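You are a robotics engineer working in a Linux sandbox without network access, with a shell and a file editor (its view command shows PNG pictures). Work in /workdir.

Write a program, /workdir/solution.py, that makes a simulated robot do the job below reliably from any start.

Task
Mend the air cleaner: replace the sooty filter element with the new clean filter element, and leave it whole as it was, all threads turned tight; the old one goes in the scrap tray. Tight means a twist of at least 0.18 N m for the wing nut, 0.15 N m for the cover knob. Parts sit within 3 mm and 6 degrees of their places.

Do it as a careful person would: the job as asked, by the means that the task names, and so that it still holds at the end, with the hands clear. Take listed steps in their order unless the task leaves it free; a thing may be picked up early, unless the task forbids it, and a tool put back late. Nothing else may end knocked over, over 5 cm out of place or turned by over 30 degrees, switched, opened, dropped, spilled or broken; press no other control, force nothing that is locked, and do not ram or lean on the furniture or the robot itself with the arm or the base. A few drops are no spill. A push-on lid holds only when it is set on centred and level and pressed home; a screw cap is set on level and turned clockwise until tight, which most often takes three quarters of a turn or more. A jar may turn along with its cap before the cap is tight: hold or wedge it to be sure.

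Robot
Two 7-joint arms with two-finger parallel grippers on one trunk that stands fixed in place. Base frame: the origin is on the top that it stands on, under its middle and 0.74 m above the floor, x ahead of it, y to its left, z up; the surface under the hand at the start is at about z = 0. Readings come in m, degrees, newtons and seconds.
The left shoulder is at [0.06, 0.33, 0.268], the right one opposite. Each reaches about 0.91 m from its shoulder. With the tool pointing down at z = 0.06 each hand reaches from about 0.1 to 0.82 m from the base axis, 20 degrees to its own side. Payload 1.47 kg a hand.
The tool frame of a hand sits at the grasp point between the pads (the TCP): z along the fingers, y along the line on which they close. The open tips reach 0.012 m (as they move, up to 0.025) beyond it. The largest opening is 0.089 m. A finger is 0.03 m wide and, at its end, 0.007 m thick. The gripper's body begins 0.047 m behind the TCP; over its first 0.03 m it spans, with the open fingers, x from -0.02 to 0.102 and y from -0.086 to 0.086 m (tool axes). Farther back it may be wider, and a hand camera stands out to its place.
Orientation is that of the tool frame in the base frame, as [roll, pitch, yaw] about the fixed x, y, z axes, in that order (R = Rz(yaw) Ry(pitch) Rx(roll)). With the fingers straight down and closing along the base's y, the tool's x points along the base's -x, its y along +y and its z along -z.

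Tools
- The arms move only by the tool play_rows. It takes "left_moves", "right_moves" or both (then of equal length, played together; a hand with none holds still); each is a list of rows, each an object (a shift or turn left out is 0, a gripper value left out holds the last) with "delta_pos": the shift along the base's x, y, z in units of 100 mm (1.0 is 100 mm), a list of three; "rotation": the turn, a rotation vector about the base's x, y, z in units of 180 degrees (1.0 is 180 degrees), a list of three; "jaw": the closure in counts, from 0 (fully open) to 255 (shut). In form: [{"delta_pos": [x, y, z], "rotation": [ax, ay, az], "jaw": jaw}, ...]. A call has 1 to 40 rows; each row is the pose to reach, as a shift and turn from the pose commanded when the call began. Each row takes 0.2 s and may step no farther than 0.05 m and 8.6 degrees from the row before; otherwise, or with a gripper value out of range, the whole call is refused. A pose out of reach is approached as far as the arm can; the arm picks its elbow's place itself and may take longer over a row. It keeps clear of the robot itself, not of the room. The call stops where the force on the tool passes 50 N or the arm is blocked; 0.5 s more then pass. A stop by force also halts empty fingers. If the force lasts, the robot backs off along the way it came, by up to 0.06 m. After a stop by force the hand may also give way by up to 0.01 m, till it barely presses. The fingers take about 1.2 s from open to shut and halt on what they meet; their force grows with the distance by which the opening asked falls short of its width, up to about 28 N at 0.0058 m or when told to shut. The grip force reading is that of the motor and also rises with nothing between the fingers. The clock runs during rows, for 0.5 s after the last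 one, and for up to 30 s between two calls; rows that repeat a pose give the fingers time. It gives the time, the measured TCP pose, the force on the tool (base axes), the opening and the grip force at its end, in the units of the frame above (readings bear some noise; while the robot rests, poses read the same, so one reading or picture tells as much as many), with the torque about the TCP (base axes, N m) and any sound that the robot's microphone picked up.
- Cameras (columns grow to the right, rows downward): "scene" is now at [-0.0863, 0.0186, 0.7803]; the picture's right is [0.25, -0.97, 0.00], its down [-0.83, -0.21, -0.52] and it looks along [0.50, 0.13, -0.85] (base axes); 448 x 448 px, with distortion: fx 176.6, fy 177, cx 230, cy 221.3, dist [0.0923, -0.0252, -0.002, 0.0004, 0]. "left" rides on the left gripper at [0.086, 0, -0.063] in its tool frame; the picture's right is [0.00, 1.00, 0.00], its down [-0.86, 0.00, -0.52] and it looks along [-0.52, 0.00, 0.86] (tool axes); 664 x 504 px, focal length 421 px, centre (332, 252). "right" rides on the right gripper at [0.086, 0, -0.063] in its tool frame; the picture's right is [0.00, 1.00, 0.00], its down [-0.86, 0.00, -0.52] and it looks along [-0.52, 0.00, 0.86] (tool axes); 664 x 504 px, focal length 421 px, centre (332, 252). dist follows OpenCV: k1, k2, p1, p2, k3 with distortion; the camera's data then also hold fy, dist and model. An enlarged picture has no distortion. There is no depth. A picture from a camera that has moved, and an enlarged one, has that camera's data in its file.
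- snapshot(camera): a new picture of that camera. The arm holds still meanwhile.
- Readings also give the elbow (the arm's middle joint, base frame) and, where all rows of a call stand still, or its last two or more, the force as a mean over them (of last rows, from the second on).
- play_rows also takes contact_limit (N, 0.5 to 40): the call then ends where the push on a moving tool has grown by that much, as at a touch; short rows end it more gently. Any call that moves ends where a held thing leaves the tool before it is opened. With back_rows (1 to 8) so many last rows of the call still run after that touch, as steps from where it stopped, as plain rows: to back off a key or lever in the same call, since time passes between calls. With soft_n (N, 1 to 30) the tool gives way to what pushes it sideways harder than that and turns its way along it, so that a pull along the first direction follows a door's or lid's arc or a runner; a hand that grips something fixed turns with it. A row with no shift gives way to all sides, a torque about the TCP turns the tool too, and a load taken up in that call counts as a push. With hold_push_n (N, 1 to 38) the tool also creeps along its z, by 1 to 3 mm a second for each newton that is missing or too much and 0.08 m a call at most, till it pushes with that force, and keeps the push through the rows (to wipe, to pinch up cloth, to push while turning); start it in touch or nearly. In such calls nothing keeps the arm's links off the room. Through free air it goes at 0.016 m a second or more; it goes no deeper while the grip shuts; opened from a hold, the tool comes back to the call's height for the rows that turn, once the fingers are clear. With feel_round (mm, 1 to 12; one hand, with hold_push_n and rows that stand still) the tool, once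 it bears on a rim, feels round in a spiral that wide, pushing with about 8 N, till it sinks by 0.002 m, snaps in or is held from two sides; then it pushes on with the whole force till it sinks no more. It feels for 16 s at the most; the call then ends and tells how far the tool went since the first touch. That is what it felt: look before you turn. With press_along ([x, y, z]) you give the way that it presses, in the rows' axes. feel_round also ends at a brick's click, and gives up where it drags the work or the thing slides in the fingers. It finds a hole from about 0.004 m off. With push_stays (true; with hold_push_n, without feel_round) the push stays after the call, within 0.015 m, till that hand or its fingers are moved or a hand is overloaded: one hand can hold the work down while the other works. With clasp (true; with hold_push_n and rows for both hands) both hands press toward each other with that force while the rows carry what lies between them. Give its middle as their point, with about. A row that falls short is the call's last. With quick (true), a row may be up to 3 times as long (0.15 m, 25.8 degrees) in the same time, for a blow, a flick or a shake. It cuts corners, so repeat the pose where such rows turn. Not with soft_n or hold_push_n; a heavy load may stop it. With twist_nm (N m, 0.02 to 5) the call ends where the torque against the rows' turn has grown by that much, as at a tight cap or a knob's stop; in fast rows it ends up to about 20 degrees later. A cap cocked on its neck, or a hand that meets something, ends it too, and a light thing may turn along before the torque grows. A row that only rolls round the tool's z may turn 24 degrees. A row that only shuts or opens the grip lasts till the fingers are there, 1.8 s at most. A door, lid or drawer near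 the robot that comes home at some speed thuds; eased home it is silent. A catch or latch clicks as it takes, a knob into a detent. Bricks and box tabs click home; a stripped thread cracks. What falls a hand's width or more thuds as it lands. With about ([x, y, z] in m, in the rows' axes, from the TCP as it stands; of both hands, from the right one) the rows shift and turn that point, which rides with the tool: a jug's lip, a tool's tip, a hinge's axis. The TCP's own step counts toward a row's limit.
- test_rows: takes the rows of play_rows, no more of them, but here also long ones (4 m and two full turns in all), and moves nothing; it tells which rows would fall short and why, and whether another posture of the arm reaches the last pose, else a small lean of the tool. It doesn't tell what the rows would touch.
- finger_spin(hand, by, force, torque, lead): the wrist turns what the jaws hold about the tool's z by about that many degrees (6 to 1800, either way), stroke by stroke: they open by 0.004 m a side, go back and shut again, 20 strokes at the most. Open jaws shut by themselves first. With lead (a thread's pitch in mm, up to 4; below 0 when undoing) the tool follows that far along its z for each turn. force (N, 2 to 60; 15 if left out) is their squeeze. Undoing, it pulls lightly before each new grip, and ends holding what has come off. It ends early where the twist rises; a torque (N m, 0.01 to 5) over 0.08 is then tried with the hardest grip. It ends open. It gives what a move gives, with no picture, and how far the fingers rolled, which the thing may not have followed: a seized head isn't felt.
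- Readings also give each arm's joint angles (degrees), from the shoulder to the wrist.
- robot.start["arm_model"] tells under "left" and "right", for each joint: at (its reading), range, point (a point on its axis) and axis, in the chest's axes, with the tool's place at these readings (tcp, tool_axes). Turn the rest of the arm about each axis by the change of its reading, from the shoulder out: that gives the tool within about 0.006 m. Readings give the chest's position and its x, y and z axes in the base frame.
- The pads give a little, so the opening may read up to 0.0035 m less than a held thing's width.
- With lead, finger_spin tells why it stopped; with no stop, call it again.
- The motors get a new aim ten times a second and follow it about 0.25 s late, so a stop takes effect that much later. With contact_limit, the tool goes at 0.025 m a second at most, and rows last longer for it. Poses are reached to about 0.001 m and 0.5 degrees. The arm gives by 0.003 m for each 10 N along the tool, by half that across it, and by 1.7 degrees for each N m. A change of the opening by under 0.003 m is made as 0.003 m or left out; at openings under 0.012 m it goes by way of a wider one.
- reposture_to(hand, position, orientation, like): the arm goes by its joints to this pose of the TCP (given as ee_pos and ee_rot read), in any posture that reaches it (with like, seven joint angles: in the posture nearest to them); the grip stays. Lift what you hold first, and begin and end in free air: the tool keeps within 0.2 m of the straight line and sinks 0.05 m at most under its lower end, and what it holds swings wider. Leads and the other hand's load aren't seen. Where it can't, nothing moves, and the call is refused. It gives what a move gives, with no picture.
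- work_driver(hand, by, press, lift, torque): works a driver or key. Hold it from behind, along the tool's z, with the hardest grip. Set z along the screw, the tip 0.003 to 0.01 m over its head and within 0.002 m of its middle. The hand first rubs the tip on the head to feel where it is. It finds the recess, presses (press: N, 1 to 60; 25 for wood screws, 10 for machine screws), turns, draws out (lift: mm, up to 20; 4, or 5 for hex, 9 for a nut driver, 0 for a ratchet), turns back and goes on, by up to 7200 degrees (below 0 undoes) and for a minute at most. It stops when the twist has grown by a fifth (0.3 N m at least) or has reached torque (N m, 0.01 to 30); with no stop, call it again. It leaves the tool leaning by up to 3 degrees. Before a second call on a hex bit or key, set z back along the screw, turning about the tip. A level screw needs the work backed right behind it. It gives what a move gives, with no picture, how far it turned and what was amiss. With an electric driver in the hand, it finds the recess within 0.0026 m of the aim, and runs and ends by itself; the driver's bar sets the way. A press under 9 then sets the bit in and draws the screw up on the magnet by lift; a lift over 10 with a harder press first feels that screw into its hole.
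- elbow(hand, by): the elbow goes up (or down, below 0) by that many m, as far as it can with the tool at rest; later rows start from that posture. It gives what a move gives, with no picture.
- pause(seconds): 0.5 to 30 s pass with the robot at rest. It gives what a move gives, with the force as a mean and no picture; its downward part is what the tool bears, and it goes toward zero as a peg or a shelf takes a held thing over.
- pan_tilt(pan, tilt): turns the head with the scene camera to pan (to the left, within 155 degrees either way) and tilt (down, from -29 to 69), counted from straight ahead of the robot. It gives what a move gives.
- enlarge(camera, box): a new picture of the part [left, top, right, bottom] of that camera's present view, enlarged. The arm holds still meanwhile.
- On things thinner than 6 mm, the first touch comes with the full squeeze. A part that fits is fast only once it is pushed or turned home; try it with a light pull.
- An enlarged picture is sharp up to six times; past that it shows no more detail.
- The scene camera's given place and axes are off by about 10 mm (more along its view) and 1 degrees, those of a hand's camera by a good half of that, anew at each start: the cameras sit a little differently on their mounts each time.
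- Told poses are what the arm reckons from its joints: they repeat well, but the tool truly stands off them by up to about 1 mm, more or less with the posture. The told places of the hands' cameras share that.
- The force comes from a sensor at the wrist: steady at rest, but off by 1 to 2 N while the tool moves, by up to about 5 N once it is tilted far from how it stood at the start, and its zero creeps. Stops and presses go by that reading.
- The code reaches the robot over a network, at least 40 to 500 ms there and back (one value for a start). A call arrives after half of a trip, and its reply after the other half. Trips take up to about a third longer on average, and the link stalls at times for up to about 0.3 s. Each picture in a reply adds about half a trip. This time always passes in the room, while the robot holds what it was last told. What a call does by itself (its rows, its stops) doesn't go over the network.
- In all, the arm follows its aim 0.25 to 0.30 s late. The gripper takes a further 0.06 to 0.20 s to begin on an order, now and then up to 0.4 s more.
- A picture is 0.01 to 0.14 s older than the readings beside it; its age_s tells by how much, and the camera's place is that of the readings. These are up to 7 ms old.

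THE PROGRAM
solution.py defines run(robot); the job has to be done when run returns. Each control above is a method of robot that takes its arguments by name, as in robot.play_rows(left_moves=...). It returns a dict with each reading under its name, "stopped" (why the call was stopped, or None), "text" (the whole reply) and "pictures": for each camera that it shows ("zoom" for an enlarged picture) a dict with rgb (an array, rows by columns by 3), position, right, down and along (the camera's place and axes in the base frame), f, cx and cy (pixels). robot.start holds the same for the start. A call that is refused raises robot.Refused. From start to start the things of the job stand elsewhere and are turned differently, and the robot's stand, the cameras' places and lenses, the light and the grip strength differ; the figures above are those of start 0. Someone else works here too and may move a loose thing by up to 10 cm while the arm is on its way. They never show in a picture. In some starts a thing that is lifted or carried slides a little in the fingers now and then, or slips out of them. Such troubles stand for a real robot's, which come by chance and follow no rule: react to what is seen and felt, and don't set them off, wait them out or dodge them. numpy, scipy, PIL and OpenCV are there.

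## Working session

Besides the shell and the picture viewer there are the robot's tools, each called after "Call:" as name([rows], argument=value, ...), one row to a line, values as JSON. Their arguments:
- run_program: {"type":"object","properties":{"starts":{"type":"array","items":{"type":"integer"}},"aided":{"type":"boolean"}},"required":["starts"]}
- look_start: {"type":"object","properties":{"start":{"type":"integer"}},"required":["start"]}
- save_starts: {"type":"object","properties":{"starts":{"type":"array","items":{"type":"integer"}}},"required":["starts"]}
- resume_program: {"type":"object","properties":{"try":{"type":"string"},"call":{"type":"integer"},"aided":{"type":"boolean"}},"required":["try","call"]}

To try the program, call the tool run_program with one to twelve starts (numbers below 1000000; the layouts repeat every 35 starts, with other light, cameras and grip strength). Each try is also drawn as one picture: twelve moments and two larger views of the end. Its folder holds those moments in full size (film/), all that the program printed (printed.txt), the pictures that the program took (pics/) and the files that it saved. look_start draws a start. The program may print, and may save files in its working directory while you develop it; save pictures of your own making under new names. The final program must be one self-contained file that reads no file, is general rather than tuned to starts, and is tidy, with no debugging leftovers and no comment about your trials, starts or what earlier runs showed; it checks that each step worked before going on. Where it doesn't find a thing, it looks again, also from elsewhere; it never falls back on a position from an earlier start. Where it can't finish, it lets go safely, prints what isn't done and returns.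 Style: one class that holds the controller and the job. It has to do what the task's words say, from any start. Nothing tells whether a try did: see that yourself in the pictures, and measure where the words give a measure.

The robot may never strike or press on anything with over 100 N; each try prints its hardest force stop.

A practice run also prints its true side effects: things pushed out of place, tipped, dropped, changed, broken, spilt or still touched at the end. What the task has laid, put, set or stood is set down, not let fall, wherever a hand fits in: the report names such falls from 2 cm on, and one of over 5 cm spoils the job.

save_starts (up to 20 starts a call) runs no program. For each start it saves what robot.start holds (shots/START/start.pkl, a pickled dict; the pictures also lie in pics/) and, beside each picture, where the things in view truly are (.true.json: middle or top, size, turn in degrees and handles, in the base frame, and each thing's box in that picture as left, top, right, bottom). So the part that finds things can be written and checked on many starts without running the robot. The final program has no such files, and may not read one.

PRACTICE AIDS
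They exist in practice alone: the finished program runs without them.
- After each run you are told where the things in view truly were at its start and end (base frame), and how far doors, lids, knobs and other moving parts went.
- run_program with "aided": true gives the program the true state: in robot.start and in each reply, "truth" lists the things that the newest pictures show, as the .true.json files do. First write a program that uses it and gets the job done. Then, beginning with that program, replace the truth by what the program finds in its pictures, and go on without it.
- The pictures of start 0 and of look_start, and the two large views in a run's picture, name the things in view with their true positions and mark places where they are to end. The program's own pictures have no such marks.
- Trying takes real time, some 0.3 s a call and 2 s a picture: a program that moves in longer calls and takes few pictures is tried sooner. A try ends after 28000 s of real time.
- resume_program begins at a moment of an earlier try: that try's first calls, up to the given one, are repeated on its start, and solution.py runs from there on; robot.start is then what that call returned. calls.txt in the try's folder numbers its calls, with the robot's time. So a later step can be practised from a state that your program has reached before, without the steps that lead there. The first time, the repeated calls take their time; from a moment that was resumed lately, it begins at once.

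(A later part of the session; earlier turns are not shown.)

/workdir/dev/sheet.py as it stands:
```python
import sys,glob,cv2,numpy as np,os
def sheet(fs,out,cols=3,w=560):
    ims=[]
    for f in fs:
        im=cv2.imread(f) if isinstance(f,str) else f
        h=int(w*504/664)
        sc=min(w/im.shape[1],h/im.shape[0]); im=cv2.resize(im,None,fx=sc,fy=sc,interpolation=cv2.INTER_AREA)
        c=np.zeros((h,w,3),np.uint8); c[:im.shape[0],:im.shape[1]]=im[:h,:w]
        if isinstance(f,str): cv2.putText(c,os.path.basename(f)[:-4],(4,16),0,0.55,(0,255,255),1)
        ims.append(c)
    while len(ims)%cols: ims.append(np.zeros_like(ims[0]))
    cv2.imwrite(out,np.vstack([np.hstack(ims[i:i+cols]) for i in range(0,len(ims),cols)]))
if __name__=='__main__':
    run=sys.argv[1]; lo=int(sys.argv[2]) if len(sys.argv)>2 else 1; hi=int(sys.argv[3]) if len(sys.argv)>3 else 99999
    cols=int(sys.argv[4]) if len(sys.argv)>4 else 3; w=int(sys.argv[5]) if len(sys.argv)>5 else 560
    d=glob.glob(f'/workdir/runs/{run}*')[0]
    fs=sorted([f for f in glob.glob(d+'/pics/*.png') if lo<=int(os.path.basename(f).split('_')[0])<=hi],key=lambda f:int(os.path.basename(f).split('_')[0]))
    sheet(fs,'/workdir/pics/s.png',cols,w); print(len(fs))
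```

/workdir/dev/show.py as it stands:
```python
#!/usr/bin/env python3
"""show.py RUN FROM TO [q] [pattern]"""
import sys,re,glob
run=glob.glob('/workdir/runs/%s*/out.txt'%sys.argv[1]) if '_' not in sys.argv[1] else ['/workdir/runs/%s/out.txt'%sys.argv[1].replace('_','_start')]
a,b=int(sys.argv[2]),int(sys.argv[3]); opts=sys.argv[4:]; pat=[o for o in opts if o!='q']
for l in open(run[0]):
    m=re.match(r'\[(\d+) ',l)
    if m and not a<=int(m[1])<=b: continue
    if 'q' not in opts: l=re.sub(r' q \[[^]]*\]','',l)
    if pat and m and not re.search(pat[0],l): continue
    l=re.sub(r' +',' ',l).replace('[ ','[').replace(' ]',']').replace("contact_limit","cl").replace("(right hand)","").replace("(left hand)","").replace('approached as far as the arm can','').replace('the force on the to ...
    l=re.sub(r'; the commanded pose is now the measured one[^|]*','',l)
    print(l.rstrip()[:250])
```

```bash
cd /workdir; python3 dev/show.py 035_114 330 470 | cut -c1-220
```

```text
[330 780 1486] play l 1 [0.0501 0.131 0.1656 -75.2] w 0.0156 27.9 F [-5.9 -1.7 -5.1] Tz 0.03
[331 781 1487] play l 1 [0.0501 0.131 0.1656 -75.2] w 0.0156 27.8 F [-5.1 2.3 1.8] Tz 0.04
[332 786 1492] play l 11 [0.0501 0.1305 0.1646 104.7] w 0.0161 27.9 F [-5.7 -1.7 -0.3] Tz 0.01
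[333 789 1497] play l 8 [0.0503 0.1296 0.1652 -75.6] w 0.0151 27.6 F [-4.3 -3.8 0.] Tz -0.01
[334 790 1498] play l 1 [0.0503 0.1296 0.1653 -75.5] w 0.0151 27.7 F [-5.7 -8.4 -7.2] Tz -0.02
[335 791 1500] play l 1 [0.0503 0.1296 0.1652 -75.6] w 0.0151 28.3 F [-5. -4.2 -0.1] Tz 0.01
[336 796 1505] play l 11 [0.0501 0.1304 0.1649 104.9] w 0.0151 28.1 F [-6.4 -2.1 -0.4] Tz -0.02
[337 798 1510] play l 8 [0.0502 0.13 0.1653 -75.3] w 0.0151 27.9 F [-4.6 -3.9 -0.3] Tz -0.01
[338 799 1511] play l 1 [0.0502 0.13 0.1653 -75.3] w 0.0151 28.0 F [-5.8 -8.1 -6.9] Tz -0.01
[339 800 1512] play l 1 [0.0502 0.13 0.1653 -75.3] w 0.0151 27.9 F [-4.8 -4.2 -0.4] Tz 0.0
[340 805 1516] play l 11 [0.0501 0.1304 0.166 105.] w 0.0151 28.1 F [-6.1 -1.9 -0.5] Tz -0.04
[341 808 1521] play l 8 [0.0502 0.13 0.1664 -75.3] w 0.0151 27.6 F [-4.1 -3.6 -0.2] Tz -0.02
[342 808 1522] play l 1 [0.0502 0.13 0.1665 -75.3] w 0.0151 28.2 F [-5.4 -8.1 -7.6] Tz 0.03
[343 809 1523] play l 1 [0.0502 0.13 0.1664 -75.3] w 0.0151 27.6 F [-5.1 -4. -0.3] Tz 0.04
[344 814 1527] play l 11 [0.05 0.1306 0.166 104.6] w 0.0151 28.0 F [-6.9 -2.3 -0.6] Tz -0.03
[345 817 1531] play l 8 [0.0502 0.1297 0.1662 -75.1] w 0.0151 28.1 F [-4.1 -3.2 -0.4] Tz -0.03
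[346 818 1532] play l 1 [0.0502 0.1297 0.1662 -75.1] w 0.0151 27.5 F [-4.9 -7.6 -7.5] Tz -0.02
[347 818 1534] play l 1 [0.0501 0.1297 0.1662 -75.1] w 0.0151 28.2 F [-4.2 -3.7 -0.7] Tz -0.01
[348 823 1538] play l 11 [0.0501 0.1302 0.1663 105.1] w 0.0151 28.0 F [-5.8 -1.3 -0.4] Tz -0.02
[349 826 1543] play l 8 [0.0501 0.1299 0.1667 -75.3] w 0.0151 28.2 F [-4.6 -2.7 -0.5] Tz -0.03
[350 827 1545] play l 1 [0.0502 0.13 0.1669 -75.2] w 0.0151 27.8 F [-6.1 -7.3 -7.8] Tz -0.02
[351 828 1546] play l 1 [0.0502 0.13 0.1668 -75.2] w 0.0151 28.0 F [-5.1 -3.2 -0.3] Tz -0.02
[352 833 1551] play l 11 [0.05 0.1305 0.1671 104.9] w 0.0151 27.8 F [-6.8 -1.3 -0.4] Tz -0.04
[353 835 1556] play l 8 [0.05 0.1299 0.1677 -75.5] w 0.0151 27.9 F [-5.2 -3.4 -0.2] Tz -0.03
[354 836 1558] play l 1 [0.05 0.1299 0.1677 -75.2] w 0.0151 27.6 F [-6.2 -7.8 -7.2] Tz -0.02
[355 837 1559] play l 1 [0.05 0.1299 0.1677 -75.2] w 0.0151 27.4 F [-5.6 -3.5 -0.2] Tz -0.01
[356 842 1564] play l 11 [0.0499 0.1307 0.1675 104.9] w 0.0151 27.7 F [-6.4 -0.6 -0.6] Tz -0.02
[357 844 1568] play l 8 [0.0502 0.1297 0.1681 -75.1] w 0.0151 28.2 F [-4.5 -3.4 -0.6] Tz -0.04
[358 845 1570] play l 1 [0.0502 0.1297 0.1682 -75.1] w 0.0151 28.4 F [-5.8 -8. -7.7] Tz -0.03
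[359 846 1571] play l 1 [0.0501 0.1297 0.1682 -75.1] w 0.0151 28.2 F [-5.4 -3.6 -0.5] Tz -0.01
[360 851 1576] play l 11 [0.0499 0.1308 0.1678 104.6] w 0.0151 27.9 F [-5.5 -1.6 -0.5] Tz -0.03
[361 854 1581] play l 8 [0.0503 0.1294 0.1683 -75.2] w 0.0151 27.7 F [-4.6 -3.9 -0.4] Tz -0.02
[362 855 1582] play l 1 [0.0503 0.1294 0.1684 -75.2] w 0.0151 27.8 F [-5.3 -7.7 -7.4] Tz 0.02
[363 856 1583] play l 1 [0.0503 0.1294 0.1684 -75.2] w 0.0151 27.8 F [-5.1 -3.8 -0.5] Tz 0.02
[364 861 1587] play l 11 [0.05 0.1304 0.1683 104.7] w 0.0151 27.9 F [-5.4 -1.4 -0.3] Tz 0.0
[365 863 1591] play l 8 [0.05 0.1301 0.1687 -75.4] w 0.0151 27.6 F [-4.7 -3.5 -0.9] Tz -0.04
[366 864 1593] play l 1 [0.0501 0.1301 0.1688 -75.2] w 0.0151 27.8 F [-5.8 -8.4 -7.5] Tz 0.02
[367 865 1594] play l 1 [0.0501 0.1301 0.1688 -75.2] w 0.0151 27.6 F [-4.9 -4.1 -0.5] Tz 0.02
[368 870 1598] play l 11 [0.0499 0.1305 0.169 104.8] w 0.0151 27.7 F [-5. 0.3 -0.4] Tz 0.0
[369 873 1602] play l 8 [0.0503 0.1297 0.1696 -75.4] w 0.0151 28.0 F [-4.4 -3.7 -0.2] Tz -0.02
[370 874 1603] play l 1 [0.0503 0.1297 0.1696 -75.4] w 0.0151 28.2 F [-5.3 -7.2 -5.1] Tz -0.02
[371 874 1604] play l 1 [0.0502 0.1296 0.1696 -75.4] w 0.0151 27.9 F [-5. -4.7 -0.2] Tz -0.01
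[372 880 1608] play l 11 [0.05 0.1308 0.1687 104.7] w 0.0151 27.9 F [-7. -1.9 -0.5] Tz -0.01
[373 882 1611] play l 8 [0.0501 0.1295 0.1694 -75.1] w 0.0151 27.6 F [-4.3 -4.4 -0.3] Tz -0.02
[374 883 1612] play l 1 [0.0501 0.1295 0.1694 -75.1] w 0.0151 27.9 F [-5.8 -8.3 -7.2] Tz -0.02
[375 884 1614] play l 1 [0.0501 0.1295 0.1694 -75.1] w 0.0151 28.4 F [-5. -4.6 -0.3] Tz 0.0
[376 889 1618] play l 11 [0.0499 0.1303 0.1693 104.9] w 0.0151 27.5 F [-7.4 -2.6 -0.5] Tz 0.0
[377 892 1621] play l 8 [0.0501 0.1298 0.1698 -75.4] w 0.0151 28.3 F [-5.6 -4. -0.6] Tz -0.03
[378 892 1622] play l 1 [0.0501 0.1298 0.1698 -75.4] w 0.0151 28.1 F [-6.6 -8. -7.3] Tz -0.03
[379 893 1624] play l 1 [0.0501 0.1298 0.1698 -75.4] w 0.0151 28.3 F [-6. -4.2 -0.3] Tz 0.0
[380 898 1629] play l 11 [0.0499 0.1305 0.1694 104.6] w 0.0151 27.9 F [-6. -1.2 -0.3] Tz -0.02
[381 901 1632] play l 8 [0.0506 0.1302 0.171 -75.1] w 0.0151 28.1 F [-4.3 -2.5 -0.5] Tz 0.02
[382 902 1633] play l 1 [0.0517 0.131 0.1732 -75.] w 0.0151 27.6 F [0.2 0.1 -0.4] Tz 0.01
[383 903 1635] play l 3 {'cl': 4} [0.0516 0.1313 0.178 -75.] w 0.0151 28.2 F [0.3 0.5 -0.7] Tz 0.0
[386 907 1638] SLIPPED in play_rows
[387 908 1641] play l 1 [0.0518 0.1313 0.2107 -75.] w 0.0319 0.0 F [0.4 0.6 -0.4] Tz -0.01
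[388 910 1643] play l 5 [0.0522 0.1312 0.2706 -75.] w 0.0319 0.1 F [0.1 0.5 -0.2] Tz 0.0
[389 911 1644] play l 1 [0.0521 0.131 0.2706 -75.] w 0.0319 0.1 F [0.2 0.5 -0.3] Tz 0.0
[389 911 1644] FIND nut
[390 914 1647] play l 10 [0.1724 0.1305 0.2711 0.] w 0.0319 0.1 F [0.2 0.8 -0.3] Tz 0.0
[391 915 1648] play l 1 [0.1717 0.1316 0.2599 -0.1] w 0.0319 0.1 F [0.5 0.6 -0.3] Tz 0.01
[391 915 1648] approach left 48 -> 2 4.0s
[393 916 1650] look 41 left [0.1717 0.1317 0.2599 -0.1 0.2 0.]
[393 916 1651] search nut 1 [0.1477 0.0532 0. 48.] 0.38 err [97.7 -76.8 -143. -39.] 0.2s
[394 919 1654] play l 4 [0.1745 0.0379 0.261 -29.8] w 0.0319 0.0 F [0. 0.6 -0.6] Tz 0.01
[395 922 1656] play l 4 [0.1739 0.0371 0.1184 -29.8] w 0.0319 0.1 F [0. 0.9 0.] Tz 0.0
[395 922 1656] approach left 48 -> 44 4.9s
[397 923 1658] look 42 left [0.1739 0.0375 0.1183 -29.8 -0.5 0.]
[398 925 1660] play l 2 [0.174 0.0376 0.1975 -29.9] w 0.0319 0.1 F [0.1 0.3 -0.6] Tz 0.01
[399 929 1664] play l 16 [0.122 0.038 0.1981 -150.2] w 0.0319 0.1 F [0.2 0.7 -0.6] Tz 0.0
[399 929 1664] approach left 48 -> 29 6.4s
[401 930 1667] look 43 left [0.122 0.0382 0.1981 -150.1 0.3 0.]
[401 930 1668] measure nut shift [-6.8 9.7 0.2 0.5 0. 0.] merit 0.38 err [86. -75.4 -142.8 -38.5] 1.2s
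[401 930 1669] measure nut shift [-9.9 -7.9 2.2 2.8 0. 0.] merit 0.36 err [85.2 -78.9 -125.2 -41.8] 1.1s
[401 930 1671] measure nut shift [3.8 -3.4 1.1 17.9 0. 0.1] merit 0.04 err [101.9 -90.6 -141.9 -39.1] 0.6s
[401 930 1672] measure nut shift [2.5 0.9 0.3 16. 0. 0.1] merit 0.05 err [106.7 -96.5 -123.6 21.4] 0.5s
[401 930 1673] measure nut shift [3. 4.9 1.3 -10.5 0. -0.2] merit 0.05 err [113.1 -80. -133.5 -77.9] 0.6s
[401 930 1674] measure nut shift [-0.1 -0.6 0.1 -48.6 0. -0.1] merit 0.01 err [107.3 -92.3 -134.7 63.4] 0.6s
[401 930 1677] measure nut shift [0.2 1.4 -0.2 30.6 1.7 -2.3] merit 0.03 err [113.3 -93.4 -131.6 -35.3] 0.7s
[401 930 1678] measure nut shift [2.2 2.2 -3.4 -25.2 4.2 -0.2] merit 0.18 err [100.9 -82.8 -110.4 -24.7] 0.8s
[401 930 1680] measure nut shift [-0.1 0.7 0.2 19.9 -0. -1.5] merit 0.02 err [113.6 -87.4 -141.1 89.5] 0.9s
[401 930 1681] measure nut shift [0.7 -1.6 3.2 -15.8 -1.4 0.1] merit 0.08 err [99.9 -83. -133.6 -31.5] 1.1s
[401 930 1683] measure nut shift [-0.1 -1.2 -4.1 -16.6 4.9 3.] merit 0.13 err [111.3 -78.4 -117. -61.3] 0.6s
[401 930 1684] measure nut shift [0.2 -0.3 -0.9 -1. 3.7 -0.4] merit 0.35 err [86.8 -74.9 -143.7 -39.4] 0.5s
[401 930 1685] measure nut shift [0.2 -0.3 -0.9 -1. 3.7 -0.4] merit 0.35 err [86.8 -74.9 -143.7 -39.4] 0.3s
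[401 930 1685] MADE OUT nut [0.136 0.0546 0.0102] yaw 49 tilt 0 merit 0.38 TRUE [0.05, 0.13, 0.153] yaw -93.0 tilt 0
[402 947 1697] play l 2 [0.1215 0.0385 0.2502 -150.2] w 0.0319 0.0 F [0. 0.5 -0.4] Tz 0.0
[403 949 1699] play l 4 [0.0226 0.1314 0.2495 -180.] w 0.0319 0.1 F [0.1 0.4 -0.4] Tz -0.01
[403 949 1699] approach left 48 -> 24 13.6s
[405 950 1701] look 44 left [0.0227 0.1312 0.2496 -179.9 -0.1 0.]
[406 950 1702] test every row is in reach
[407 955 1705] play l 16 [0.0664 0.1048 0.25 -59.9] w 0.0319 0.0 F [-0.5 0.6 -0.5] Tz 0.01
[407 955 1705] approach left 48 -> 40 4.0s
[409 956 1707] look 45 left [0.0664 0.1048 0.25 -60. 0.1 0.1]
[409 956 1709] measure nut shift [-1.8 4.3 1.4 -2.7 0. 0.] merit 0.44 err [-2. -0.7 -2.6 -0.5] 1.6s
[409 956 1711] measure nut shift [5.5 6.6 -1.4 -25.6 0. 0.] merit 0.22 err [9. 6.4 17.4 27.8] 2.4s
[409 956 1713] measure nut shift [4.8 -2.4 0. 36. 0. 1.5] merit 0.20 err [-1.5 -12.8 -4. 80.6] 0.6s
[409 956 1715] measure nut shift [-0.8 -6.1 -3.3 -10.1 0. 1.2] merit 0.21 err [-1.3 -13.8 11.7 34.3] 1.1s
[409 956 1716] measure nut shift [5.8 -6. 0.9 -8.7 0. 0.6] merit 0.20 err [-0.7 -9.9 5.3 34.5] 0.9s
[409 956 1717] measure nut shift [5.7 6.2 -2. 90.3 0. 1.] merit 0.26 err [-7. -10.4 2.4 50.7] 0.7s
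[409 956 1720] measure nut shift [0.4 -0.4 -0.9 18.1 -3.6 1.7] merit 0.19 err [-2.6 -15.1 8.3 -42.1] 0.8s
[409 956 1721] measure nut shift [0.7 0.5 -1.9 5.8 -0.4 -3.9] merit 0.20 err [-3. -19.1 16.8 56.6] 0.9s
[409 956 1724] measure nut shift [-1.3 -0.9 -0.8 19.1 -7.2 0.1] merit 0.12 err [-5.9 -23.8 12.2 36.6] 1.9s
[409 956 1727] measure nut shift [1.2 -0.3 -2.1 7.5 2.2 2.2] merit 0.13 err [-2.5 -20.9 14.4 36.2] 2.5s
[409 956 1729] measure nut shift [-2.7 -0.3 1.2 -6.4 -6.7 -2.] merit 0.21 err [-10. -3.8 -2.8 32.6] 1.9s
[409 956 1731] measure nut shift [1.9 -1.3 0.9 -3.2 3.9 0.5] merit 0.45 err [-0.4 1.8 -1.7 -3.7] 1.2s
[409 956 1733] measure nut shift [1.9 -1.3 0.9 -3.2 3.9 0.5] merit 0.45 err [-0.4 1.8 -1.7 -3.7] 1.4s
[409 956 1734] MADE OUT nut [0.048 0.1293 0.1504] yaw 86 tilt 0 merit 0.44 TRUE [0.05, 0.13, 0.153] yaw -93.0 tilt 0
[409 956 1734] FOUND nut stack [0.048 0.129 0.14 86.498 0. 0.]
[410 956 1749] test every row is in reach
[411 981 1752] play l 18 [0.0487 0.1295 0.2507 165.] w 0.0319 0.2 F [0.3 0.4 -0.1] Tz 0.0
[412 982 1753] play l 1 [0.0486 0.1292 0.2403 165.1] w 0.0319 0.1 F [0. 0.5 0.] Tz 0.01
[412 982 1753] approach left 24 -> 11 16.5s
[413 983 1754] play l 1 [0.0485 0.1296 0.24 165.1] w 0.0499 0.2 F [-0.1 0.2 -0.2] Tz 0.02
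[415 984 1756] look 46 left [0.0485 0.1296 0.2401 165.1 0.1 -0.1]
[415 984 1757] measure cleaner shift [1.4 2.4 -1.3 -0.3 0. 0.] merit 0.89 err [281. -344.5 -0. -2.] 0.6s
[415 984 1758] measure nut shift [0. -0.1 5.5 -0.1 0. 0.] merit 0.25 err [-4.2 0.8 2.9 -0.9] 0.8s
[416 988 1760] play l 8 [0.0458 0.1302 0.2405 104.8] w 0.0499 0.1 F [0.4 0.5 -0.1] Tz 0.01
[416 988 1760] approach left 24 -> 7 2.8s
[417 989 1761] play l 1 [0.0457 0.1302 0.2406 104.9] w 0.0499 0.0 F [0.5 0.3 -0.4] Tz 0.0
[419 990 1763] look 47 left [0.0457 0.1302 0.2406 104.9 0. 0.]
[419 990 1764] measure cleaner shift [-1.5 -2.4 -1.2 -0. 0. 0.] merit 0.85 err [283.3 -346. -0. -2.] 0.5s
[419 990 1764] measure nut shift [0.1 -0. -3. -15.6 0. 0.] merit 0.13 err [-2. -0.7 -5.6 -16.4] 0.4s
[420 990 1765] test every row is in reach
[421 995 1768] play l 16 [0.0478 0.1297 0.2404 -135.1] w 0.0499 0.1 F [0. 0.1 -0.4] Tz 0.0
[421 995 1768] approach left 24 -> 15 4.0s
[422 996 1769] play l 1 [0.0477 0.1298 0.2401 -135.3] w 0.0499 0.0 F [0.4 0.2 -0.1] Tz 0.0
[424 997 1771] look 48 left [0.0477 0.1298 0.2401 -135.3 -0.2 0.1]
[424 997 1772] measure cleaner shift [0.3 4.8 -0.9 -0.1 0. 0.] merit 0.84 err [278.5 -345.6 -0. -2.1] 0.4s
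[424 997 1772] measure nut shift [0.1 -0.1 6.8 4.7 0. 0.] merit 0.26 err [-6.7 -0.2 4.2 3.8] 0.6s
[424 997 1772] LINE UP left nut None
[424 997 1772] TAKE left nut False
[425 997 1776] test every row is in reach
[426 1002 1778] play l 8 [0.0436 0.1289 0.2406 165.1] w 0.0499 0.0 F [-0.2 0.5 -0.1] Tz 0.01
[426 1002 1778] approach left 24 -> 11 3.8s
[427 1003 1779] play l 1 [0.0438 0.1293 0.2402 165.2] w 0.0499 0.0 F [-0.2 0.3 -0.2] Tz 0.01
[429 1004 1781] look 49 left [0.0437 0.1293 0.2402 165.2 0. -0.1]
[429 1004 1782] measure cleaner shift [1.2 -2.5 -1.2 0. 0. 0.] merit 0.89 err [281. -344.5 -0. -2.1] 0.8s
[429 1004 1783] measure nut shift [0.1 -0.1 4.9 -7. 0. 0.] merit 0.29 err [-4.2 0.9 2.3 -7.8] 0.6s
[430 1007 1785] play l 8 [0.0456 0.1306 0.2402 105.] w 0.0499 0.0 F [0.4 0.1 -0.3] Tz -0.01
[430 1007 1785] approach left 24 -> 7 2.9s
[431 1008 1786] play l 1 [0.0456 0.1305 0.2403 105.1] w 0.0499 0.1 F [0.4 0.3 -0.1] Tz 0.0
[433 1009 1788] look 50 left [0.0456 0.1305 0.2403 105.1 -0.1 0.1]
[433 1009 1789] measure cleaner shift [-1.6 -2.4 -1. 0. 0. 0.] merit 0.85 err [283.3 -346.1 -0. -2.] 0.4s
[433 1009 1789] measure nut shift [0. -0. -1.5 -15.8 0. 0.] merit 0.14 err [-2. -0.8 -4.1 -16.6] 0.5s
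[434 1009 1791] test every row is in reach
[435 1014 1793] play l 16 [0.0476 0.1291 0.2407 -134.9] w 0.0499 0.1 F [-0.2 0.4 -0.2] Tz 0.0
[435 1014 1793] approach left 24 -> 15 4.1s
[436 1016 1794] play l 1 [0.0476 0.1292 0.2407 -135.1] w 0.0499 0.0 F [0. 0.2 -0.2] Tz 0.0
[438 1017 1796] look 51 left [0.0476 0.1292 0.2407 -135.1 0.3 -0.1]
[438 1017 1796] measure cleaner shift [0.4 4.5 -0.9 -0.1 0. 0.] merit 0.85 err [278.9 -345.7 -0. -2.1] 0.3s
[438 1017 1797] measure nut shift [0. -0.2 6.8 4.8 0. 0.] merit 0.26 err [-6.3 -0.4 4.3 3.9] 0.3s
[438 1017 1797] LINE UP left nut None
[438 1017 1797] TAKE left nut False
[439 1021 1802] play l 4 [0.048 0.1297 0.3697 -135.1] w 0.0499 0.0 F [0.2 0. -0.5] Tz 0.0
[440 1022 1803] play l 2 [0.0477 0.1293 0.3697 -135.1] w 0.0499 0.1 F [0.2 0.6 -0.7] Tz 0.0
[441 1028 1809] repo l 0 [0.3404 0.6397 0.4599 25.] w 0.0499 0.0 F [0.3 0.3 -0.5] Tz -0.01
[442 1031 1812] repo r 0 [0.1798 -0.62 0.4399 -60.] w 0.0696 0.0 F [0.8 -1.1 -0.1] Tz -0.03
[443 1031 1822] test every row is in reach
[444 1037 1823] play r 8 [0.141 -0.6393 0.4739 0.4] w 0.0696 0.0 F [0.5 -0.9 0.1] Tz -0.04
[445 1046 1833] play r 40 [0.0472 0.0098 0.5478 44.9] w 0.0696 0.1 F [0.6 -0.8 -0.1] Tz -0.04
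[446 1048 1835] play r 9 [0.0437 0.1293 0.2401 14.9] w 0.0696 0.1 F [0.6 -0.6 -0.1] Tz -0.03
[446 1048 1835] approach right 24 -> 1 23.0s
[447 1050 1836] play r 1 [0.0435 0.1294 0.2401 15.] w 0.0504 0.1 F [0.7 -0.9 -0.2] Tz -0.03
[449 1051 1839] look 52 right [0.0435 0.1294 0.2401 15. -0.1 0.2]
[449 1051 1839] measure cleaner shift [-1.2 -2. -0.8 1. 0. 0.] merit 0.90 err [280.9 -346.9 -0. -1.2] 0.2s
[449 1051 1839] measure nut shift [0.2 -0.1 -6.6 1.8 0. 0.] merit 0.49 err [-4.4 -1.5 -9.2 1.9] 0.2s
[449 1051 1839] LINE UP right nut (array([0.046, 0.129, 0.162, 15. , 0. , -0.]), 'span 0.0160 price 0.0 after 0')
[450 1053 1840] play r 1 [0.0448 0.1285 0.24 15.] w 0.0504 0.0 F [0.6 -0.9 0.2] Tz -0.03
[451 1054 1841] play r 1 [0.0456 0.1285 0.2151 15.] w 0.0504 0.0 F [0.7 -1.1 0.2] Tz -0.04
[452 1056 1844] play r 11 {'cl': 6} [0.0453 0.1288 0.1617 15.] w 0.0504 0.1 F [0.5 -0.9 0.] Tz -0.04
[453 1058 1846] play r 4 [0.0455 0.1289 0.1618 89.1] w 0.0504 0.1 F [0.6 -1.1 0.] Tz -0.04
[454 1060 1849] play r 1 [0.0498 0.1296 0.1642 88.7] w 0.0168 27.8 F [8.7 0.2 3.8] Tz -0.06
[455 1061 1854] play r 5 [0.0688 0.134 0.1645 -167.8] w 0.0115 28.0 F [42.8 3.8 4.] Tz 0.08
[456 1062 1857] play r 1 [0.0685 0.1342 0.1648 -167.2] w 0.0115 27.9 F [43.7 4.9 0.] Tz -0.01
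[457 1063 1860] play r 1 [0.0685 0.1342 0.1647 -167.1] w 0.0115 27.5 F [44.1 3.1 5.2] Tz 0.01
[458 1064 1863] play r 11 [0.0713 0.1303 0.1645 -168.1] w 0.036 2.0 F [3.6 1.4 0.6] Tz -0.1 stops so far: 1, the hardest at 56 N | stopped in row 1 : the force on the tool passed its limit at 56 N (the readings are from 
[459 1066 1866] play r 8 [0.0807 0.1464 0.1647 -111.8] w 0.0264 0.0 F [0.4 -0.9 -0.1] Tz -0.03 stops so far: 2, the hardest at 67 N | stopped in row 4 : the force on the tool passed its limit at 67 N (the readings are fr
[462 1070 1871] play r 1 [0.0803 0.1462 0.1642 -111.7] w 0.0504 0.1 F [0.6 -0.7 -0.2] Tz -0.04 stops so far: 2, the hardest at 67 N
[463 1071 1873] play r 5 [0.0806 0.1455 0.2244 -111.7] w 0.0504 0.0 F [1. -1.1 0.] Tz -0.03 stops so far: 2, the hardest at 67 N
[464 1072 1875] play r 1 [0.0805 0.1457 0.2399 -111.7] w 0.0504 0.1 F [0.8 -0.8 -0.4] Tz -0.04 stops so far: 2, the hardest at 67 N
[464 1072 1875] TAKE right nut False
[465 1075 1879] play r 4 [0.0804 0.1455 0.3697 -111.7] w 0.0504 0.1 F [0.8 -1.1 -0.2] Tz -0.03 stops so far: 2, the hardest at 67 N
[466 1080 1886] repo r 0 [0.3401 -0.6402 0.4597 -24.9] w 0.0504 0.1 F [0.5 -0.7 0.] Tz -0.03 stops so far: 2, the hardest at 67 N
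[467 1083 1891] repo l 0 [0.1801 0.6196 0.4404 60.] w 0.0499 0.1 F [0.2 0. -0.2] Tz 0.01 stops so far: 2, the hardest at 67 N
[468 1092 1912] repo l 0 [0.046 0.1281 0.3696 -105.] w 0.0499 0.1 F [0.1 0.1 -0.4] Tz 0.01 stops so far: 2, the hardest at 67 N
[469 1092 1914] test every row is in reach
[470 1094 1916] play l 4 [0.0464 0.1287 0.2398 -104.9] w 0.0499 0.0 F [0.2 0.4 -0.2] Tz 0.0 stops so far: 2, the hardest at 67 N
[470 1094 1916] approach left 24 -> 17 24.6s
GAVE UP the nut could not be taken
Not finished: the nut could not be taken. Not put in place: old element, new element, sleeve, plate, nut, cover, knob.
```

```bash
cd /workdir; python3 dev/show.py 035_114 0 330 'measure|TAKE|look|LINE|SET|approach|FIND|repo|stop' | cut -c1-170 | head -150
```

```text
[1 5 4] repo l 0 [0.3254 0.2181 0.4106 25.7] w 0.0888 0.0 F [0. -0.3 -0.4] Tz 0.0
[3 6 7] look 0 left [0.3254 0.2181 0.4106 25.6 0.1 0.]
[4 11 10] repo r 0 [0.3816 -0.0869 0.3766 -8.7] w 0.0888 0.0 F [0. -0.1 0.1] Tz -0.01
[6 12 13] look 1 right [0.3816 -0.0868 0.3766 -8.6 0.1 -0.]
[7 18 20] repo l 0 [0.3398 0.6401 0.4601 60.1] w 0.0888 0.0 F [0.1 -0.2 -0.3] Tz 0.02
[9 20 23] look 2 left [0.3402 0.6399 0.46 60. 0.1 0.1]
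[10 24 30] repo r 0 [0.3397 -0.6404 0.4603 -59.8] w 0.0888 0.0 F [-0.1 -0.1 0.] Tz 0.0
[12 26 33] look 3 right [0.3399 -0.6403 0.4601 -59.8 0.2 -0.1]
[13 30 38] repo l 0 [0.52 0.1401 0.4799 10.1] w 0.0888 0.1 F [0.2 0. -0.4] Tz 0.01
[15 31 42] look 4 left [0.5199 0.1402 0.4798 10.1 0.2 0.1]
[16 34 45] repo l 0 [0.1696 -0.0004 0.4796 90.1] w 0.0888 0.1 F [0.1 0. -0.1] Tz 0.0
[18 36 49] look 5 left [0.1699 -0.0004 0.4799 89.9 -0.1 -0.3]
[19 40 52] repo l 0 [0.34 0.6399 0.4599 59.9] w 0.0888 0.1 F [-0.1 -0.4 -0.7] Tz 0.0
[20 44 57] repo r 0 [0.5203 -0.1403 0.48 -9.9] w 0.0888 0.0 F [-0.1 0. -0.2] Tz 0.0
[22 45 60] look 6 right [0.5202 -0.1403 0.4803 -9.9 0. 0.]
[23 48 63] repo r 0 [0.1696 -0.0004 0.4802 -90.] w 0.0888 0.1 F [-0.4 0.1 0.] Tz -0.01
[25 50 66] look 7 right [0.1698 -0.0003 0.4803 -89.9 -0.1 0.3]
[26 61 91] repo r 0 [0.3401 -0.6402 0.4598 -59.8] w 0.0888 0.0 F [0. 0.1 -0.1] Tz -0.01
[27 65 97] repo l 0 [0.2496 0.1402 0.4801 0.] w 0.0888 0.0 F [0. -0.3 -0.3] Tz 0.01
[29 66 101] look 8 left [0.25 0.1401 0.4799 0. 0. 0.2]
[30 69 107] repo l 0 [0.0492 0.6196 0.4601 90.1] w 0.0888 0.1 F [0.2 0.1 -0.3] Tz 0.02
[32 71 109] look 9 left [0.0498 0.6203 0.4601 90. 0.1 0.1]
[33 74 115] repo l 0 [0.3401 0.6404 0.4604 60.3] w 0.0888 0.0 F [-0.3 -0.1 -0.8] Tz 0.01
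[34 78 121] repo r 0 [0.2503 -0.1406 0.4803 0.1] w 0.0888 0.0 F [0. -0.3 -0.4] Tz -0.01
[36 80 127] look 10 right [0.25 -0.1401 0.4798 -0. -0.1 -0.]
[37 83 134] repo r 0 [0.0497 -0.6196 0.4596 -90.1] w 0.0888 0.1 F [-0.4 -0.3 -0.2] Tz -0.01
[39 84 137] look 11 right [0.0502 -0.6196 0.4597 -90.1 0.2 0.]
[40 99 183] repo r 0 [0.3404 -0.6401 0.4597 -25.1] w 0.0888 0.0 F [-0.2 -0.2 -0.4] Tz -0.01
[41 107 201] repo l 0 [0.1797 0.6196 0.44 59.7] w 0.0888 0.0 F [0.4 -0.3 -0.3] Tz 0.01
[44 114 217] approach left 48 -> 46 12.8s
[46 116 222] look 12 left [0.1954 0.1355 0.32 -29.9 0.1 -0.1]
[50 123 239] approach left 48 -> 31 16.8s
[52 124 244] look 13 left [-0.0822 0.1354 0.3996 -150.1 -0.1 0.3]
[55 132 268] approach left 48 -> 26 24.0s
[57 133 273] look 14 left [-0.064 0.135 0.2405 -179.9 0. -0.1]
[57 133 276] measure cleaner shift [-3.3 -1.7 1.1 -0.1 0.1 -0.7] merit 0.79 err [7.5 1.7 -0. -0.1] 2.8s
[57 133 278] measure cleaner shift [-12.3 9.3 0.4 -0.2 0.2 0.6] merit 0.74 err [-2.4 -7.1 -0. -0.2] 1.6s
[57 133 279] measure cleaner shift [-10.2 12.7 1.3 0.1 0.1 0.6] merit 0.76 err [-5.9 -5.1 -0. 0.1] 1.8s
[57 133 280] measure cleaner shift [0. -0.3 0. -0.1 -0. -0.1] merit 0.80 err [-1.1 0.2 -0. -0.9] 0.2s
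[57 133 280] measure cleaner shift [0.3 -0. -0.5 -0.1 -0.1 0.1] merit 0.78 err [-1.1 0.4 -0. -1.] 0.2s
[57 133 280] measure cleaner shift [0.1 0.2 -0.3 0. -0.1 0.2] merit 0.78 err [-1.3 0.3 -0. -0.9] 0.2s
[60 147 305] repo l 0 [0.049 0.1304 0.3695 149.9] w 0.0888 0.1 F [-0.2 0.2 0.] Tz 0.01
[61 149 309] approach left 24 -> 10 28.2s
[64 152 317] look 15 left [0.0486 0.1305 0.239 149.9 -0.1 0.2]
[64 152 317] measure cleaner shift [2.4 -1.9 -1. 0. 0. 0.] merit 0.91 err [0.6 2.6 -0. -1.] 0.2s
[64 152 317] measure knob shift [0.1 0.1 -1.8 0.1 0. 0.] merit 0.82 err [0.4 2.7 -1.8 -0.9] 0.2s
[64 152 317] LINE UP left knob (array([0.05 , 0.133, 0.193, 150. , 0. , -0.]), 'span 0.0305 price 0.0 after 0')
[121 274 563] TAKE left knob True
[125 279 570] approach left 48 -> 6 6.3s
[127 280 573] look 16 left [0.0004 -0.1301 0.2379 -89.7 0. -0.3]
[127 280 573] measure knob shift [0.2 -2.1 -1.4 0.5 1.2 0.] merit 0.67 err [-1.8 0.1 -1.9 -2.3] 0.4s
[127 280 573] SET DOWN knob tilt 0 [0.002 -0.13 0.029 -90.455 -1.202 0.01]
[131 288 581] play l 6 {'cl': 3} [0.0011 -0.1298 0.0268 -90.8] w 0.0305 27.5 F [0.1 0.2 0.3] Tz -0.01 stopped in row 6 : TOUCH; the commanded pose now lies on the row's l
[134 292 584] SET DOWN -> True
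[136 293 586] look 17 left [0.0017 -0.13 0.1085 -90.7 0.2 0.1]
[136 293 587] measure knob shift [1.2 -1.3 -0.2 0.3 0. 0.] merit 0.83 err [-2.3 -1.2 -0.2 -1.7] 0.4s
[140 299 592] approach left 8 -> 5 5.5s
[143 302 595] look 18 left [0.0506 0.1326 0.304 -46.2 -0.4 0.]
[143 302 596] measure cleaner shift [-2.8 2.9 -0.3 0. 0. 0.] merit 0.59 err [-2.4 -0.2 -0. -1.] 0.7s
[143 302 597] measure cover shift [-2. -0.6 -1.6 -0.2 -0. 0.1] merit 0.84 err [-1.8 -2.2 -1.6 -1.2] 1.3s
[143 302 597] LINE UP left cover (array([0.048, 0.128, 0.168, -46.183, 0. , -0.]), 'span 0.0530 price 0.0 after 0')
[148 313 608] TAKE left cover True
[156 333 632] FIND cover
[159 343 641] approach left 48 -> 0 8.3s
[161 344 644] look 19 left [-0.1179 -0.1801 0.2598 -0.1 0. -0.]
[164 350 650] approach left 48 -> 32 5.2s
[166 352 652] look 20 left [-0.1639 -0.2063 0.3799 -120. -0.1 0.]
[169 358 656] approach left 48 -> 21 4.2s
[171 359 658] look 21 left [-0.0159 -0.2087 0.2538 150.1 0.1 0.]
[174 368 675] REFUSED reposture_to it found no way there; nothing moved
[175 373 680] repo l 0 [0.1137 -0.1636 0.3702 30.1] w 0.0691 0.1 F [-0.3 -0.2 -0.2] Tz 0.0
[176 376 682] approach left 48 -> 6 23.9s
[178 377 684] look 22 left [0.1143 -0.1642 0.1737 30. 0.1 -0.1]
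[178 377 685] measure cover shift [-0.9 -2.9 -5.2 -2.3 0. 0.] merit 0.15 err [-5. -12. -0.2 1.7] tilt 91 0.6s
[178 377 686] measure cover shift [-15.3 3.2 2.8 -3.5 0. 0.] merit 0.17 err [9.4 -13.2 91.2 7.5] tilt 91 0.3s
[178 377 686] measure cover shift [2.3 2.3 -4.1 -8.6 0. 2.2] merit 0.14 err [11. -12.6 1. -44.9] tilt 91 0.2s
[178 377 687] measure cover shift [-3.4 7.4 -2.3 12.2 0. -0.3] merit 0.12 err [9.5 -0.5 91.7 -29.] tilt 91 0.2s
[178 377 688] measure cover shift [-1.2 -0.3 3.8 -1.3 0. 1.4] merit 0.45 err [4.8 0.9 45.6 -0.9] tilt 91 0.3s
[178 377 689] measure cover shift [-0.7 6.5 -1.5 0.8 0. -1.2] merit 0.17 err [6.7 -23.2 38.3 -62.3] tilt 91 0.3s
[178 377 691] measure cover shift [0.7 -2.8 6.4 -6.4 6.1 0.1] merit 0.25 err [-18. -11.7 52.3 -83.4] tilt 91 0.7s
[178 377 692] measure cover shift [1.1 3.4 1.4 11.4 -3.1 -1.8] merit 0.47 err [2.3 1.6 42.9 -1.8] tilt 91 0.4s
[178 377 693] measure cover shift [-1. 0.1 -2.2 5.2 5.3 3.8] merit 0.12 err [5.8 -20.1 8.4 -49.1] tilt 91 0.4s
[178 377 694] measure cover shift [0.3 1.4 2.6 2.7 -8.9 -1.8] merit 0.22 err [12.9 -20.1 55.1 77.6] tilt 91 0.5s
[178 377 695] measure cover shift [3.3 0.9 -0.4 -6.1 -0.2 0.5] merit 0.19 err [-6.1 -23.4 50.9 5.5] tilt 91 0.5s
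[178 377 695] measure cover shift [0. 0.7 0.1 -0.1 0. 0.1] merit 0.45 err [4.8 1. 46.3 -0.9] tilt 91 0.4s
[178 377 696] measure cover shift [0. 0.7 0.1 -0.1 0. 0.1] merit 0.45 err [4.8 1. 46.3 -0.9] tilt 91 0.4s
[178 377 698] FIND cover
[180 392 710] approach left 48 -> 6 11.7s
[182 393 712] look 23 left [0.1159 -0.1915 0.2599 29.9 -0.1 0.1]
[186 399 717] approach left 48 -> 8 5.3s
[188 400 720] look 24 left [0.0325 -0.1874 0.1739 60.2 0. 0.]
[192 413 735] repo l 0 [-0.1018 -0.2144 0.3695 -180.] w 0.0691 0.0 F [0.2 0. 0.] Tz 0.0
[193 415 737] approach left 48 -> 26 17.7s
[195 416 740] look 25 left [-0.102 -0.2139 0.1737 -179.9 -0.1 -0.1]
[195 416 740] measure cover shift [-1.4 13.3 -5.5 11.9 0. 0.] merit 0.13 err [-4.8 -16.2 -0.5 -14.1] tilt 91 0.5s
[195 416 741] measure cover shift [-13.2 7.8 -5.6 -1.9 0. 0.] merit 0.12 err [17.1 -6.1 99.6 -24.1] tilt 91 0.6s
[195 416 742] measure cover shift [-1.7 -3.4 -4.8 10.7 0. 1.1] merit 0.17 err [0.2 -10.4 0.2 -3.1] tilt 91 0.3s
[195 416 743] measure cover shift [-0.4 5. 2.8 -9.4 0. -1.5] merit 0.10 err [3.1 -8.6 96.8 -62.7] tilt 91 0.3s
[195 416 744] measure cover shift [-0.8 -1.4 0.5 0.8 0. 1.2] merit 0.52 err [2.4 0.1 42.2 -0.9] tilt 91 0.3s
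[195 416 745] measure cover shift [-0.6 -2.6 -1. -6.7 0. -3.2] merit 0.19 err [-11.9 -10.1 37.2 -89.] tilt 91 0.3s
[195 416 747] measure cover shift [1.1 0.8 0.6 1.2 -0.8 0.5] merit 0.61 err [2.2 -0. 41.3 -1.] tilt 91 0.5s
[195 416 747] measure cover shift [0.5 -0.1 3.9 -7. -5.9 -1.6] merit 0.19 err [-7.8 -14.8 65. -53.2] tilt 91 0.4s
[195 416 748] measure cover shift [-3.1 -1.2 -4. -4.3 8.5 2.5] merit 0.17 err [-0.8 -14.9 53.4 -18.9] tilt 91 0.5s
[195 416 749] measure cover shift [-3.4 0.9 6.6 5. 0.9 -3.] merit 0.14 err [-5. -11.8 31. -76.6] tilt 91 0.6s
[195 416 750] measure cover shift [2.2 0.1 -0.8 5.3 -12.1 -0.9] merit 0.20 err [-8.3 -9.9 3.2 8.] tilt 91 0.5s
[195 416 751] measure cover shift [0. 0. 0. -0. -0. 0.] merit 0.60 err [2.2 -0. 41.3 -1.1] tilt 91 0.5s
[195 416 751] measure cover shift [0. 0. 0. -0. -0. 0.] merit 0.60 err [2.2 -0. 41.3 -1.1] tilt 91 0.5s
[198 440 770] repo l 0 [0.34 0.6393 0.4596 25.] w 0.0691 0.1 F [0.1 0.1 -0.3] Tz -0.01
[199 443 774] repo r 0 [0.1797 -0.6199 0.4394 -59.7] w 0.0888 0.0 F [0.1 -0.2 0.4] Tz -0.01
[204 458 789] approach right 48 -> 25 14.2s
[206 459 791] look 26 right [0.0179 0.0598 0.4001 179.7 -0.1 0.2]
[207 467 802] repo r 0 [0.1679 0.0596 0.4 -0.2] w 0.0888 0.1 F [0.1 -0.5 0.1] Tz -0.02
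[207 467 802] approach right 48 -> 3 10.9s
[209 469 805] look 27 right [0.1677 0.0599 0.3998 -0.2 0.2 -0.]
[211 474 809] approach right 48 -> 13 3.9s
[213 475 811] look 28 right [0.0472 0.1594 0.3202 90.2 -0.1 0.]
[213 475 814] measure cleaner shift [6.2 -0.4 -4.8 1.4 0. 0.2] merit 0.75 err [32.3 345. 0. -79.6] tilt 91 2.7s
[213 475 815] measure cleaner shift [-7.4 -3.2 -5.6 1.5 0.4 -0.4] merit 0.79 err [34.4 331.7 -0. -79.5] tilt 91 1.4s
[213 475 817] measure cleaner shift [0.7 -7.9 -6.6 1.5 -0.2 -0.3] merit 0.74 err [39.3 339.2 -0. -79.5] tilt 91 1.5s
[213 475 817] measure cleaner shift [-0.4 -0.1 -0.2 -0.1 0. 0.1] merit 0.78 err [33.4 338.4 0. -79.7] tilt 91 0.2s
[213 475 817] measure cleaner shift [-0.2 -0.3 0.3 -0. 0. -0.1] merit 0.79 err [33.5 338.5 0. -79.6] tilt 91 0.1s
[213 475 817] measure cleaner shift [0. 0.1 -0.2 -0. -0. -0.] merit 0.72 err [33.1 338.7 0. -79.6] tilt 91 0.1s
[217 492 840] repo r 0 [0.0184 -0.2003 0.3702 90.1] w 0.0 22.3 F [0.7 -0.7 0.4] Tz -0.06
[218 494 844] approach right 48 -> 14 21.9s
[219 499 847] play r 20 {'cl': 3} [0.0183 -0.1996 0.0967 90.] w 0.0 23.0 F [0.7 -0.4 0.6] Tz -0.07 stopped in row 19 : TOUCH; the commanded pose now lies on the row's lin
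[222 505 853] FIND cover
[224 508 857] approach right 48 -> 16 3.7s
[226 510 859] look 29 right [-0.081 -0.2543 0.2582 120. 0.2 -0.2]
[229 513 863] approach right 48 -> 16 3.4s
[231 514 865] look 30 right [-0.074 -0.2217 0.1739 120. -0.1 0.1]
[234 520 871] approach right 48 -> 35 5.7s
[236 522 874] look 31 right [-0.1208 -0.3513 0.254 -120. -0.2 0.2]
[236 522 874] measure cover shift [-1.6 9.4 -1.1 11.7 0. 0.] merit 0.16 err [-22.3 -9. 3.9 63.7] tilt 91 0.6s
[236 522 875] measure cover shift [-4.9 -1.7 -0.4 12. 0. 0.] merit 0.12 err [-16.6 -15.1 94.4 40.] tilt 91 0.4s
[236 522 876] measure cover shift [-4.1 4.1 -1.8 4.3 0. 0.3] merit 0.15 err [1.7 -8.8 3.2 0.6] tilt 91 0.2s
[236 522 876] measure cover shift [2.8 -5.2 -1. 10.7 0. 0.7] merit 0.12 err [-1.4 -21. 93. -26.2] tilt 91 0.2s
[236 522 878] measure cover shift [-0. -0.6 -1.8 -0.7 0. 0.5] merit 0.53 err [-0.4 -0.1 39.3 -0.8] tilt 91 0.3s
[236 522 879] measure cover shift [-1.5 -4.7 -1.6 3.6 0. 1.7] merit 0.13 err [-5.6 -19.2 40.5 -58.] tilt 91 0.5s
[236 522 881] measure cover shift [-0.3 0.4 0.2 -3. 0.1 -0.8] merit 0.70 err [-0.5 -0.1 40.1 -0.4] tilt 91 0.9s
[236 522 883] measure cover shift [2.3 0.1 1.6 7.9 -0.8 1.5] merit 0.22 err [7.4 -4.8 69.1 -35.3] tilt 91 1.3s
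[236 522 885] measure cover shift [2.5 0.5 1. 11.9 -10.2 -1.4] merit 0.12 err [5.3 -8.1 6.4 -59.3] tilt 91 0.8s
[236 522 886] measure cover shift [-1.5 -0. 0.9 9.9 -6.2 -1.] merit 0.17 err [-7.8 -18.2 72.9 -33.6] tilt 91 1.1s
[236 522 890] measure cover shift [0.2 -1.2 2.7 8.3 3.5 1.2] merit 0.15 err [-7.3 -18.3 43.7 -67.4] tilt 91 2.6s
[236 522 894] measure cover shift [-0. 0. -0. -0. 0. 0.] merit 0.70 err [-0.5 -0.1 40.1 -0.4] tilt 91 2.3s
[236 522 896] measure cover shift [-0. 0. -0. -0. 0. 0.] merit 0.70 err [-0.5 -0.1 40.1 -0.4] tilt 91 1.2s
[239 543 915] repo r 0 [0.3396 -0.6401 0.4602 -25.1] w 0.0749 0.2 F [0.3 -0.7 -0.2] Tz -0.02
[240 546 918] repo l 0 [0.1795 0.6198 0.4394 60.1] w 0.0691 0.1 F [0.1 0.3 0.1] Tz 0.0
[241 551 926] repo l 0 [0.1798 0.6201 0.4394 60.1] w 0.0691 0.1 F [0.1 0.3 -0.2] Tz 0.0
[242 556 939] repo l 0 [0.1797 0.6202 0.4394 60.1] w 0.0691 0.1 F [0.5 0.4 0.1] Tz 0.01
[243 561 953] repo l 0 [0.1799 0.6201 0.4395 60.1] w 0.0691 0.0 F [0.3 0.3 0.] Tz 0.0
```

```bash
cd /workdir; cat dev/t38.py; cat dev/t39.py; cat dev/fits.py; ls runs | awk -F_ '{print $1}' | uniq -c | tail -8; ls runs/035_start114
```

```text
import sys; sys.path[:0]=['/workdir','/workdir/dev']
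import solution as S,mock,numpy as np,cv2
from logs2 import load2
from sheet import sheet
np.set_printoptions(precision=3,suppress=True,linewidth=200)
def job(run,e):
    s=int(run.split('start')[1])%35; j=S.AirCleanerJob(mock.Mock(s)); j.__dict__.update({k:(dict(v) if isinstance(v,dict) else v) for k,v in e['mem'].items()}); j.state.update(e['state']); return j
def overlay(j,view,name,pose,im,col,Z=3):
    pts,_=j.shown_edges(view,j.free_range(view,(name,)),[(name,np.eye(4))],pose,[])
    for p in j.project(view,j.apply(pose,pts)): cv2.circle(im,tuple(np.round((p+0.5)*Z).astype(int).tolist()),2,col,-1)
if __name__=='__main__':
    ims=[]
    for a in sys.argv[1:]:
        if '_' in a: run=a.replace('_','_start'); L=load2(run); continue
        e=L[int(a)]; j=job(run,e); h=e['hand']; v=j.view_of(h,e['pic']); name=j.loads[h][0]
        im=cv2.resize(e['pic']['rgb'][...,::-1],None,fx=3,fy=3,interpolation=cv2.INTER_CUBIC)
        j.sight_load(h,v); p=v['tool']@j.loads[h][1]; overlay(j,v,name,p,im,(0,0,255))
        ims.append(im[150:1350,300:1700])
    sheet(ims,'/workdir/pics/s.png',2,900)
import sys,pickle,time; sys.path[:0]=['/workdir','/workdir/dev']
import solution as S,mock,numpy as np,cv2
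from t38 import job
np.set_printoptions(precision=1,suppress=True,linewidth=200)
H=pickle.load(open('/workdir/dev/held.pkl','rb'))
def ev(name,verbose=True,over=True,sel=None):
    R=[]
    for k,e in enumerate(H):
        if name not in e['name'] or sel and k not in sel: continue
        j=job(e['run'],e); h=e['hand']; near=np.linalg.norm(j.tool(h)[:2,3]-e['c0'])<0.02 and j.tool(h)[2,3]<0.31
        if over and not near or j.askew(h): continue
        pic=dict(e['pic']); pic['rgb']=cv2.imdecode(np.frombuffer(pic['rgb'],'u1'),1); v=j.view_of(h,pic); t0=time.time()
        ms=[]; m0=j.measure
        def meas(*a,**kw): r=m0(*a,**kw); ms.append(r[1]); return r
        j.measure=meas; j.sight_load(h,v); m=max(ms); dt=time.time()-t0
        p=v['tool']@j.loads[h][1]; t=e['t']; c=j.apply(p,(0,0,t['size'][2]/2)); err=(c-t['centre'])*1000
        if near: j.sight_cleaner(v); err[:2]-=(j.things['cleaner'][:2,3]-e['c0'])*1000
        err[:2]=err[:2]@j.frame(yaw=j.station_at(v['tool'])[3])[:2,:2]
        dy=j.wrap(j.yaw_of(p)-t['yaw'],S.PARTS[e['name']]['period']); R.append([*err,dy,m,dt])
        if verbose: print(k,e['run'],e['i'],'grip %4.0f'%j.wrap(j.yaw_of(p)-j.station_at(v['tool'])[3],180),err,'dyaw %.1f tilt %.0f/%s merit %.2f %.1fs'%(dy,j.tilt_of(p),t['tilt'],m,dt),flush=True)
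    R=np.array(R); print(name,len(R),'mean',R.mean(0).round(2).tolist(),'sd',R.std(0).round(2).tolist(),'max',np.abs(R).max(0).round(1).tolist())
if __name__=='__main__': ev(sys.argv[1])
import sys,re,pickle,glob,numpy as np
np.set_printoptions(precision=1,suppress=True,linewidth=200)
for d in sorted(glob.glob('/workdir/runs/%s_start*'%sys.argv[1])):
    L=[]
    with open(d+'/log.pkl','rb') as f:
        while True:
            try: e=pickle.load(f); e.pop('pic'); L.append(e)
            except EOFError: break
    cov={}; c0=None; last=None
    for e in L:
        for t in e['truth'] or []:
            if t['name']=='filter cover' and 'centre' in t:
                last=np.array(t['centre'][:2]); c0=last if c0 is None else c0
        cov[e['n']]=last
    c0=np.round(c0/0.005)*0.005
    lines=open(d+'/out.txt').read().split('\n')
    for i,l in enumerate(lines):
        m=re.search(r'FIT (\w+ ?\w*) (True|False)',l)
        if not m or not re.search(sys.argv[2],m[1]): continue
        j=max(k for k in range(i) if ' approach ' in lines[k]); seg=lines[j:i]
        def err(x): return np.array(re.search(r'err \[([^]]*)\]',x)[1].split(),float)
        cut=next((k for k,x in enumerate(seg) if ' play ' in x),len(seg))
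        pm=[x for x in seg[:cut] if 'measure '+m[1] in x and 'err' in x]; cm=[x for x in seg[:cut] if 'measure cleaner' in x]
        if not pm or not cm: print(d[-3:],m[1],m[2],'--'); continue
        n=int(cm[0][1:].split()[0]); pm=max(pm,key=lambda x:re.search(r'merit (\S+)',x)[1]); pe=err(pm); ce=err(cm[0])[:2]+(cov[n]-c0)*1000
        pl=[x for x in seg[cut:] if ' play ' in x][:4]
        P=[np.array(re.search(r'\[([-\d. ]+)\] w',x)[1].split(),float) for x in pl]
        st=[k for k,x in enumerate(pl) if 'contact_limit' in x][-1]
        print(d[-3:],pl[0].split('play ')[1][0],m[1],m[2].ljust(5),'part',pe[:2],'cl',ce,'miss',ce-pe[:2],'drift',(P[st][:2]-P[0][:2])*1000,'z %.4f yaw %.0f'%(P[st][2],P[st][3]),re.search(r'F (\[[^]]*\])',pl[st])[1],re.search(r'merit (\S+)',pm)[1],re.search(r'q \[([^]]*)\]',pl[st])[1].split()[3],pm.split(']')[-1].strip()[:7])
      2 027
      1 029
      1 030
      1 031
      1 032
      6 033
     12 034
     12 035
calls.txt
film
film.png
log.pkl
out.txt
pics
printed.txt
solution.py
```

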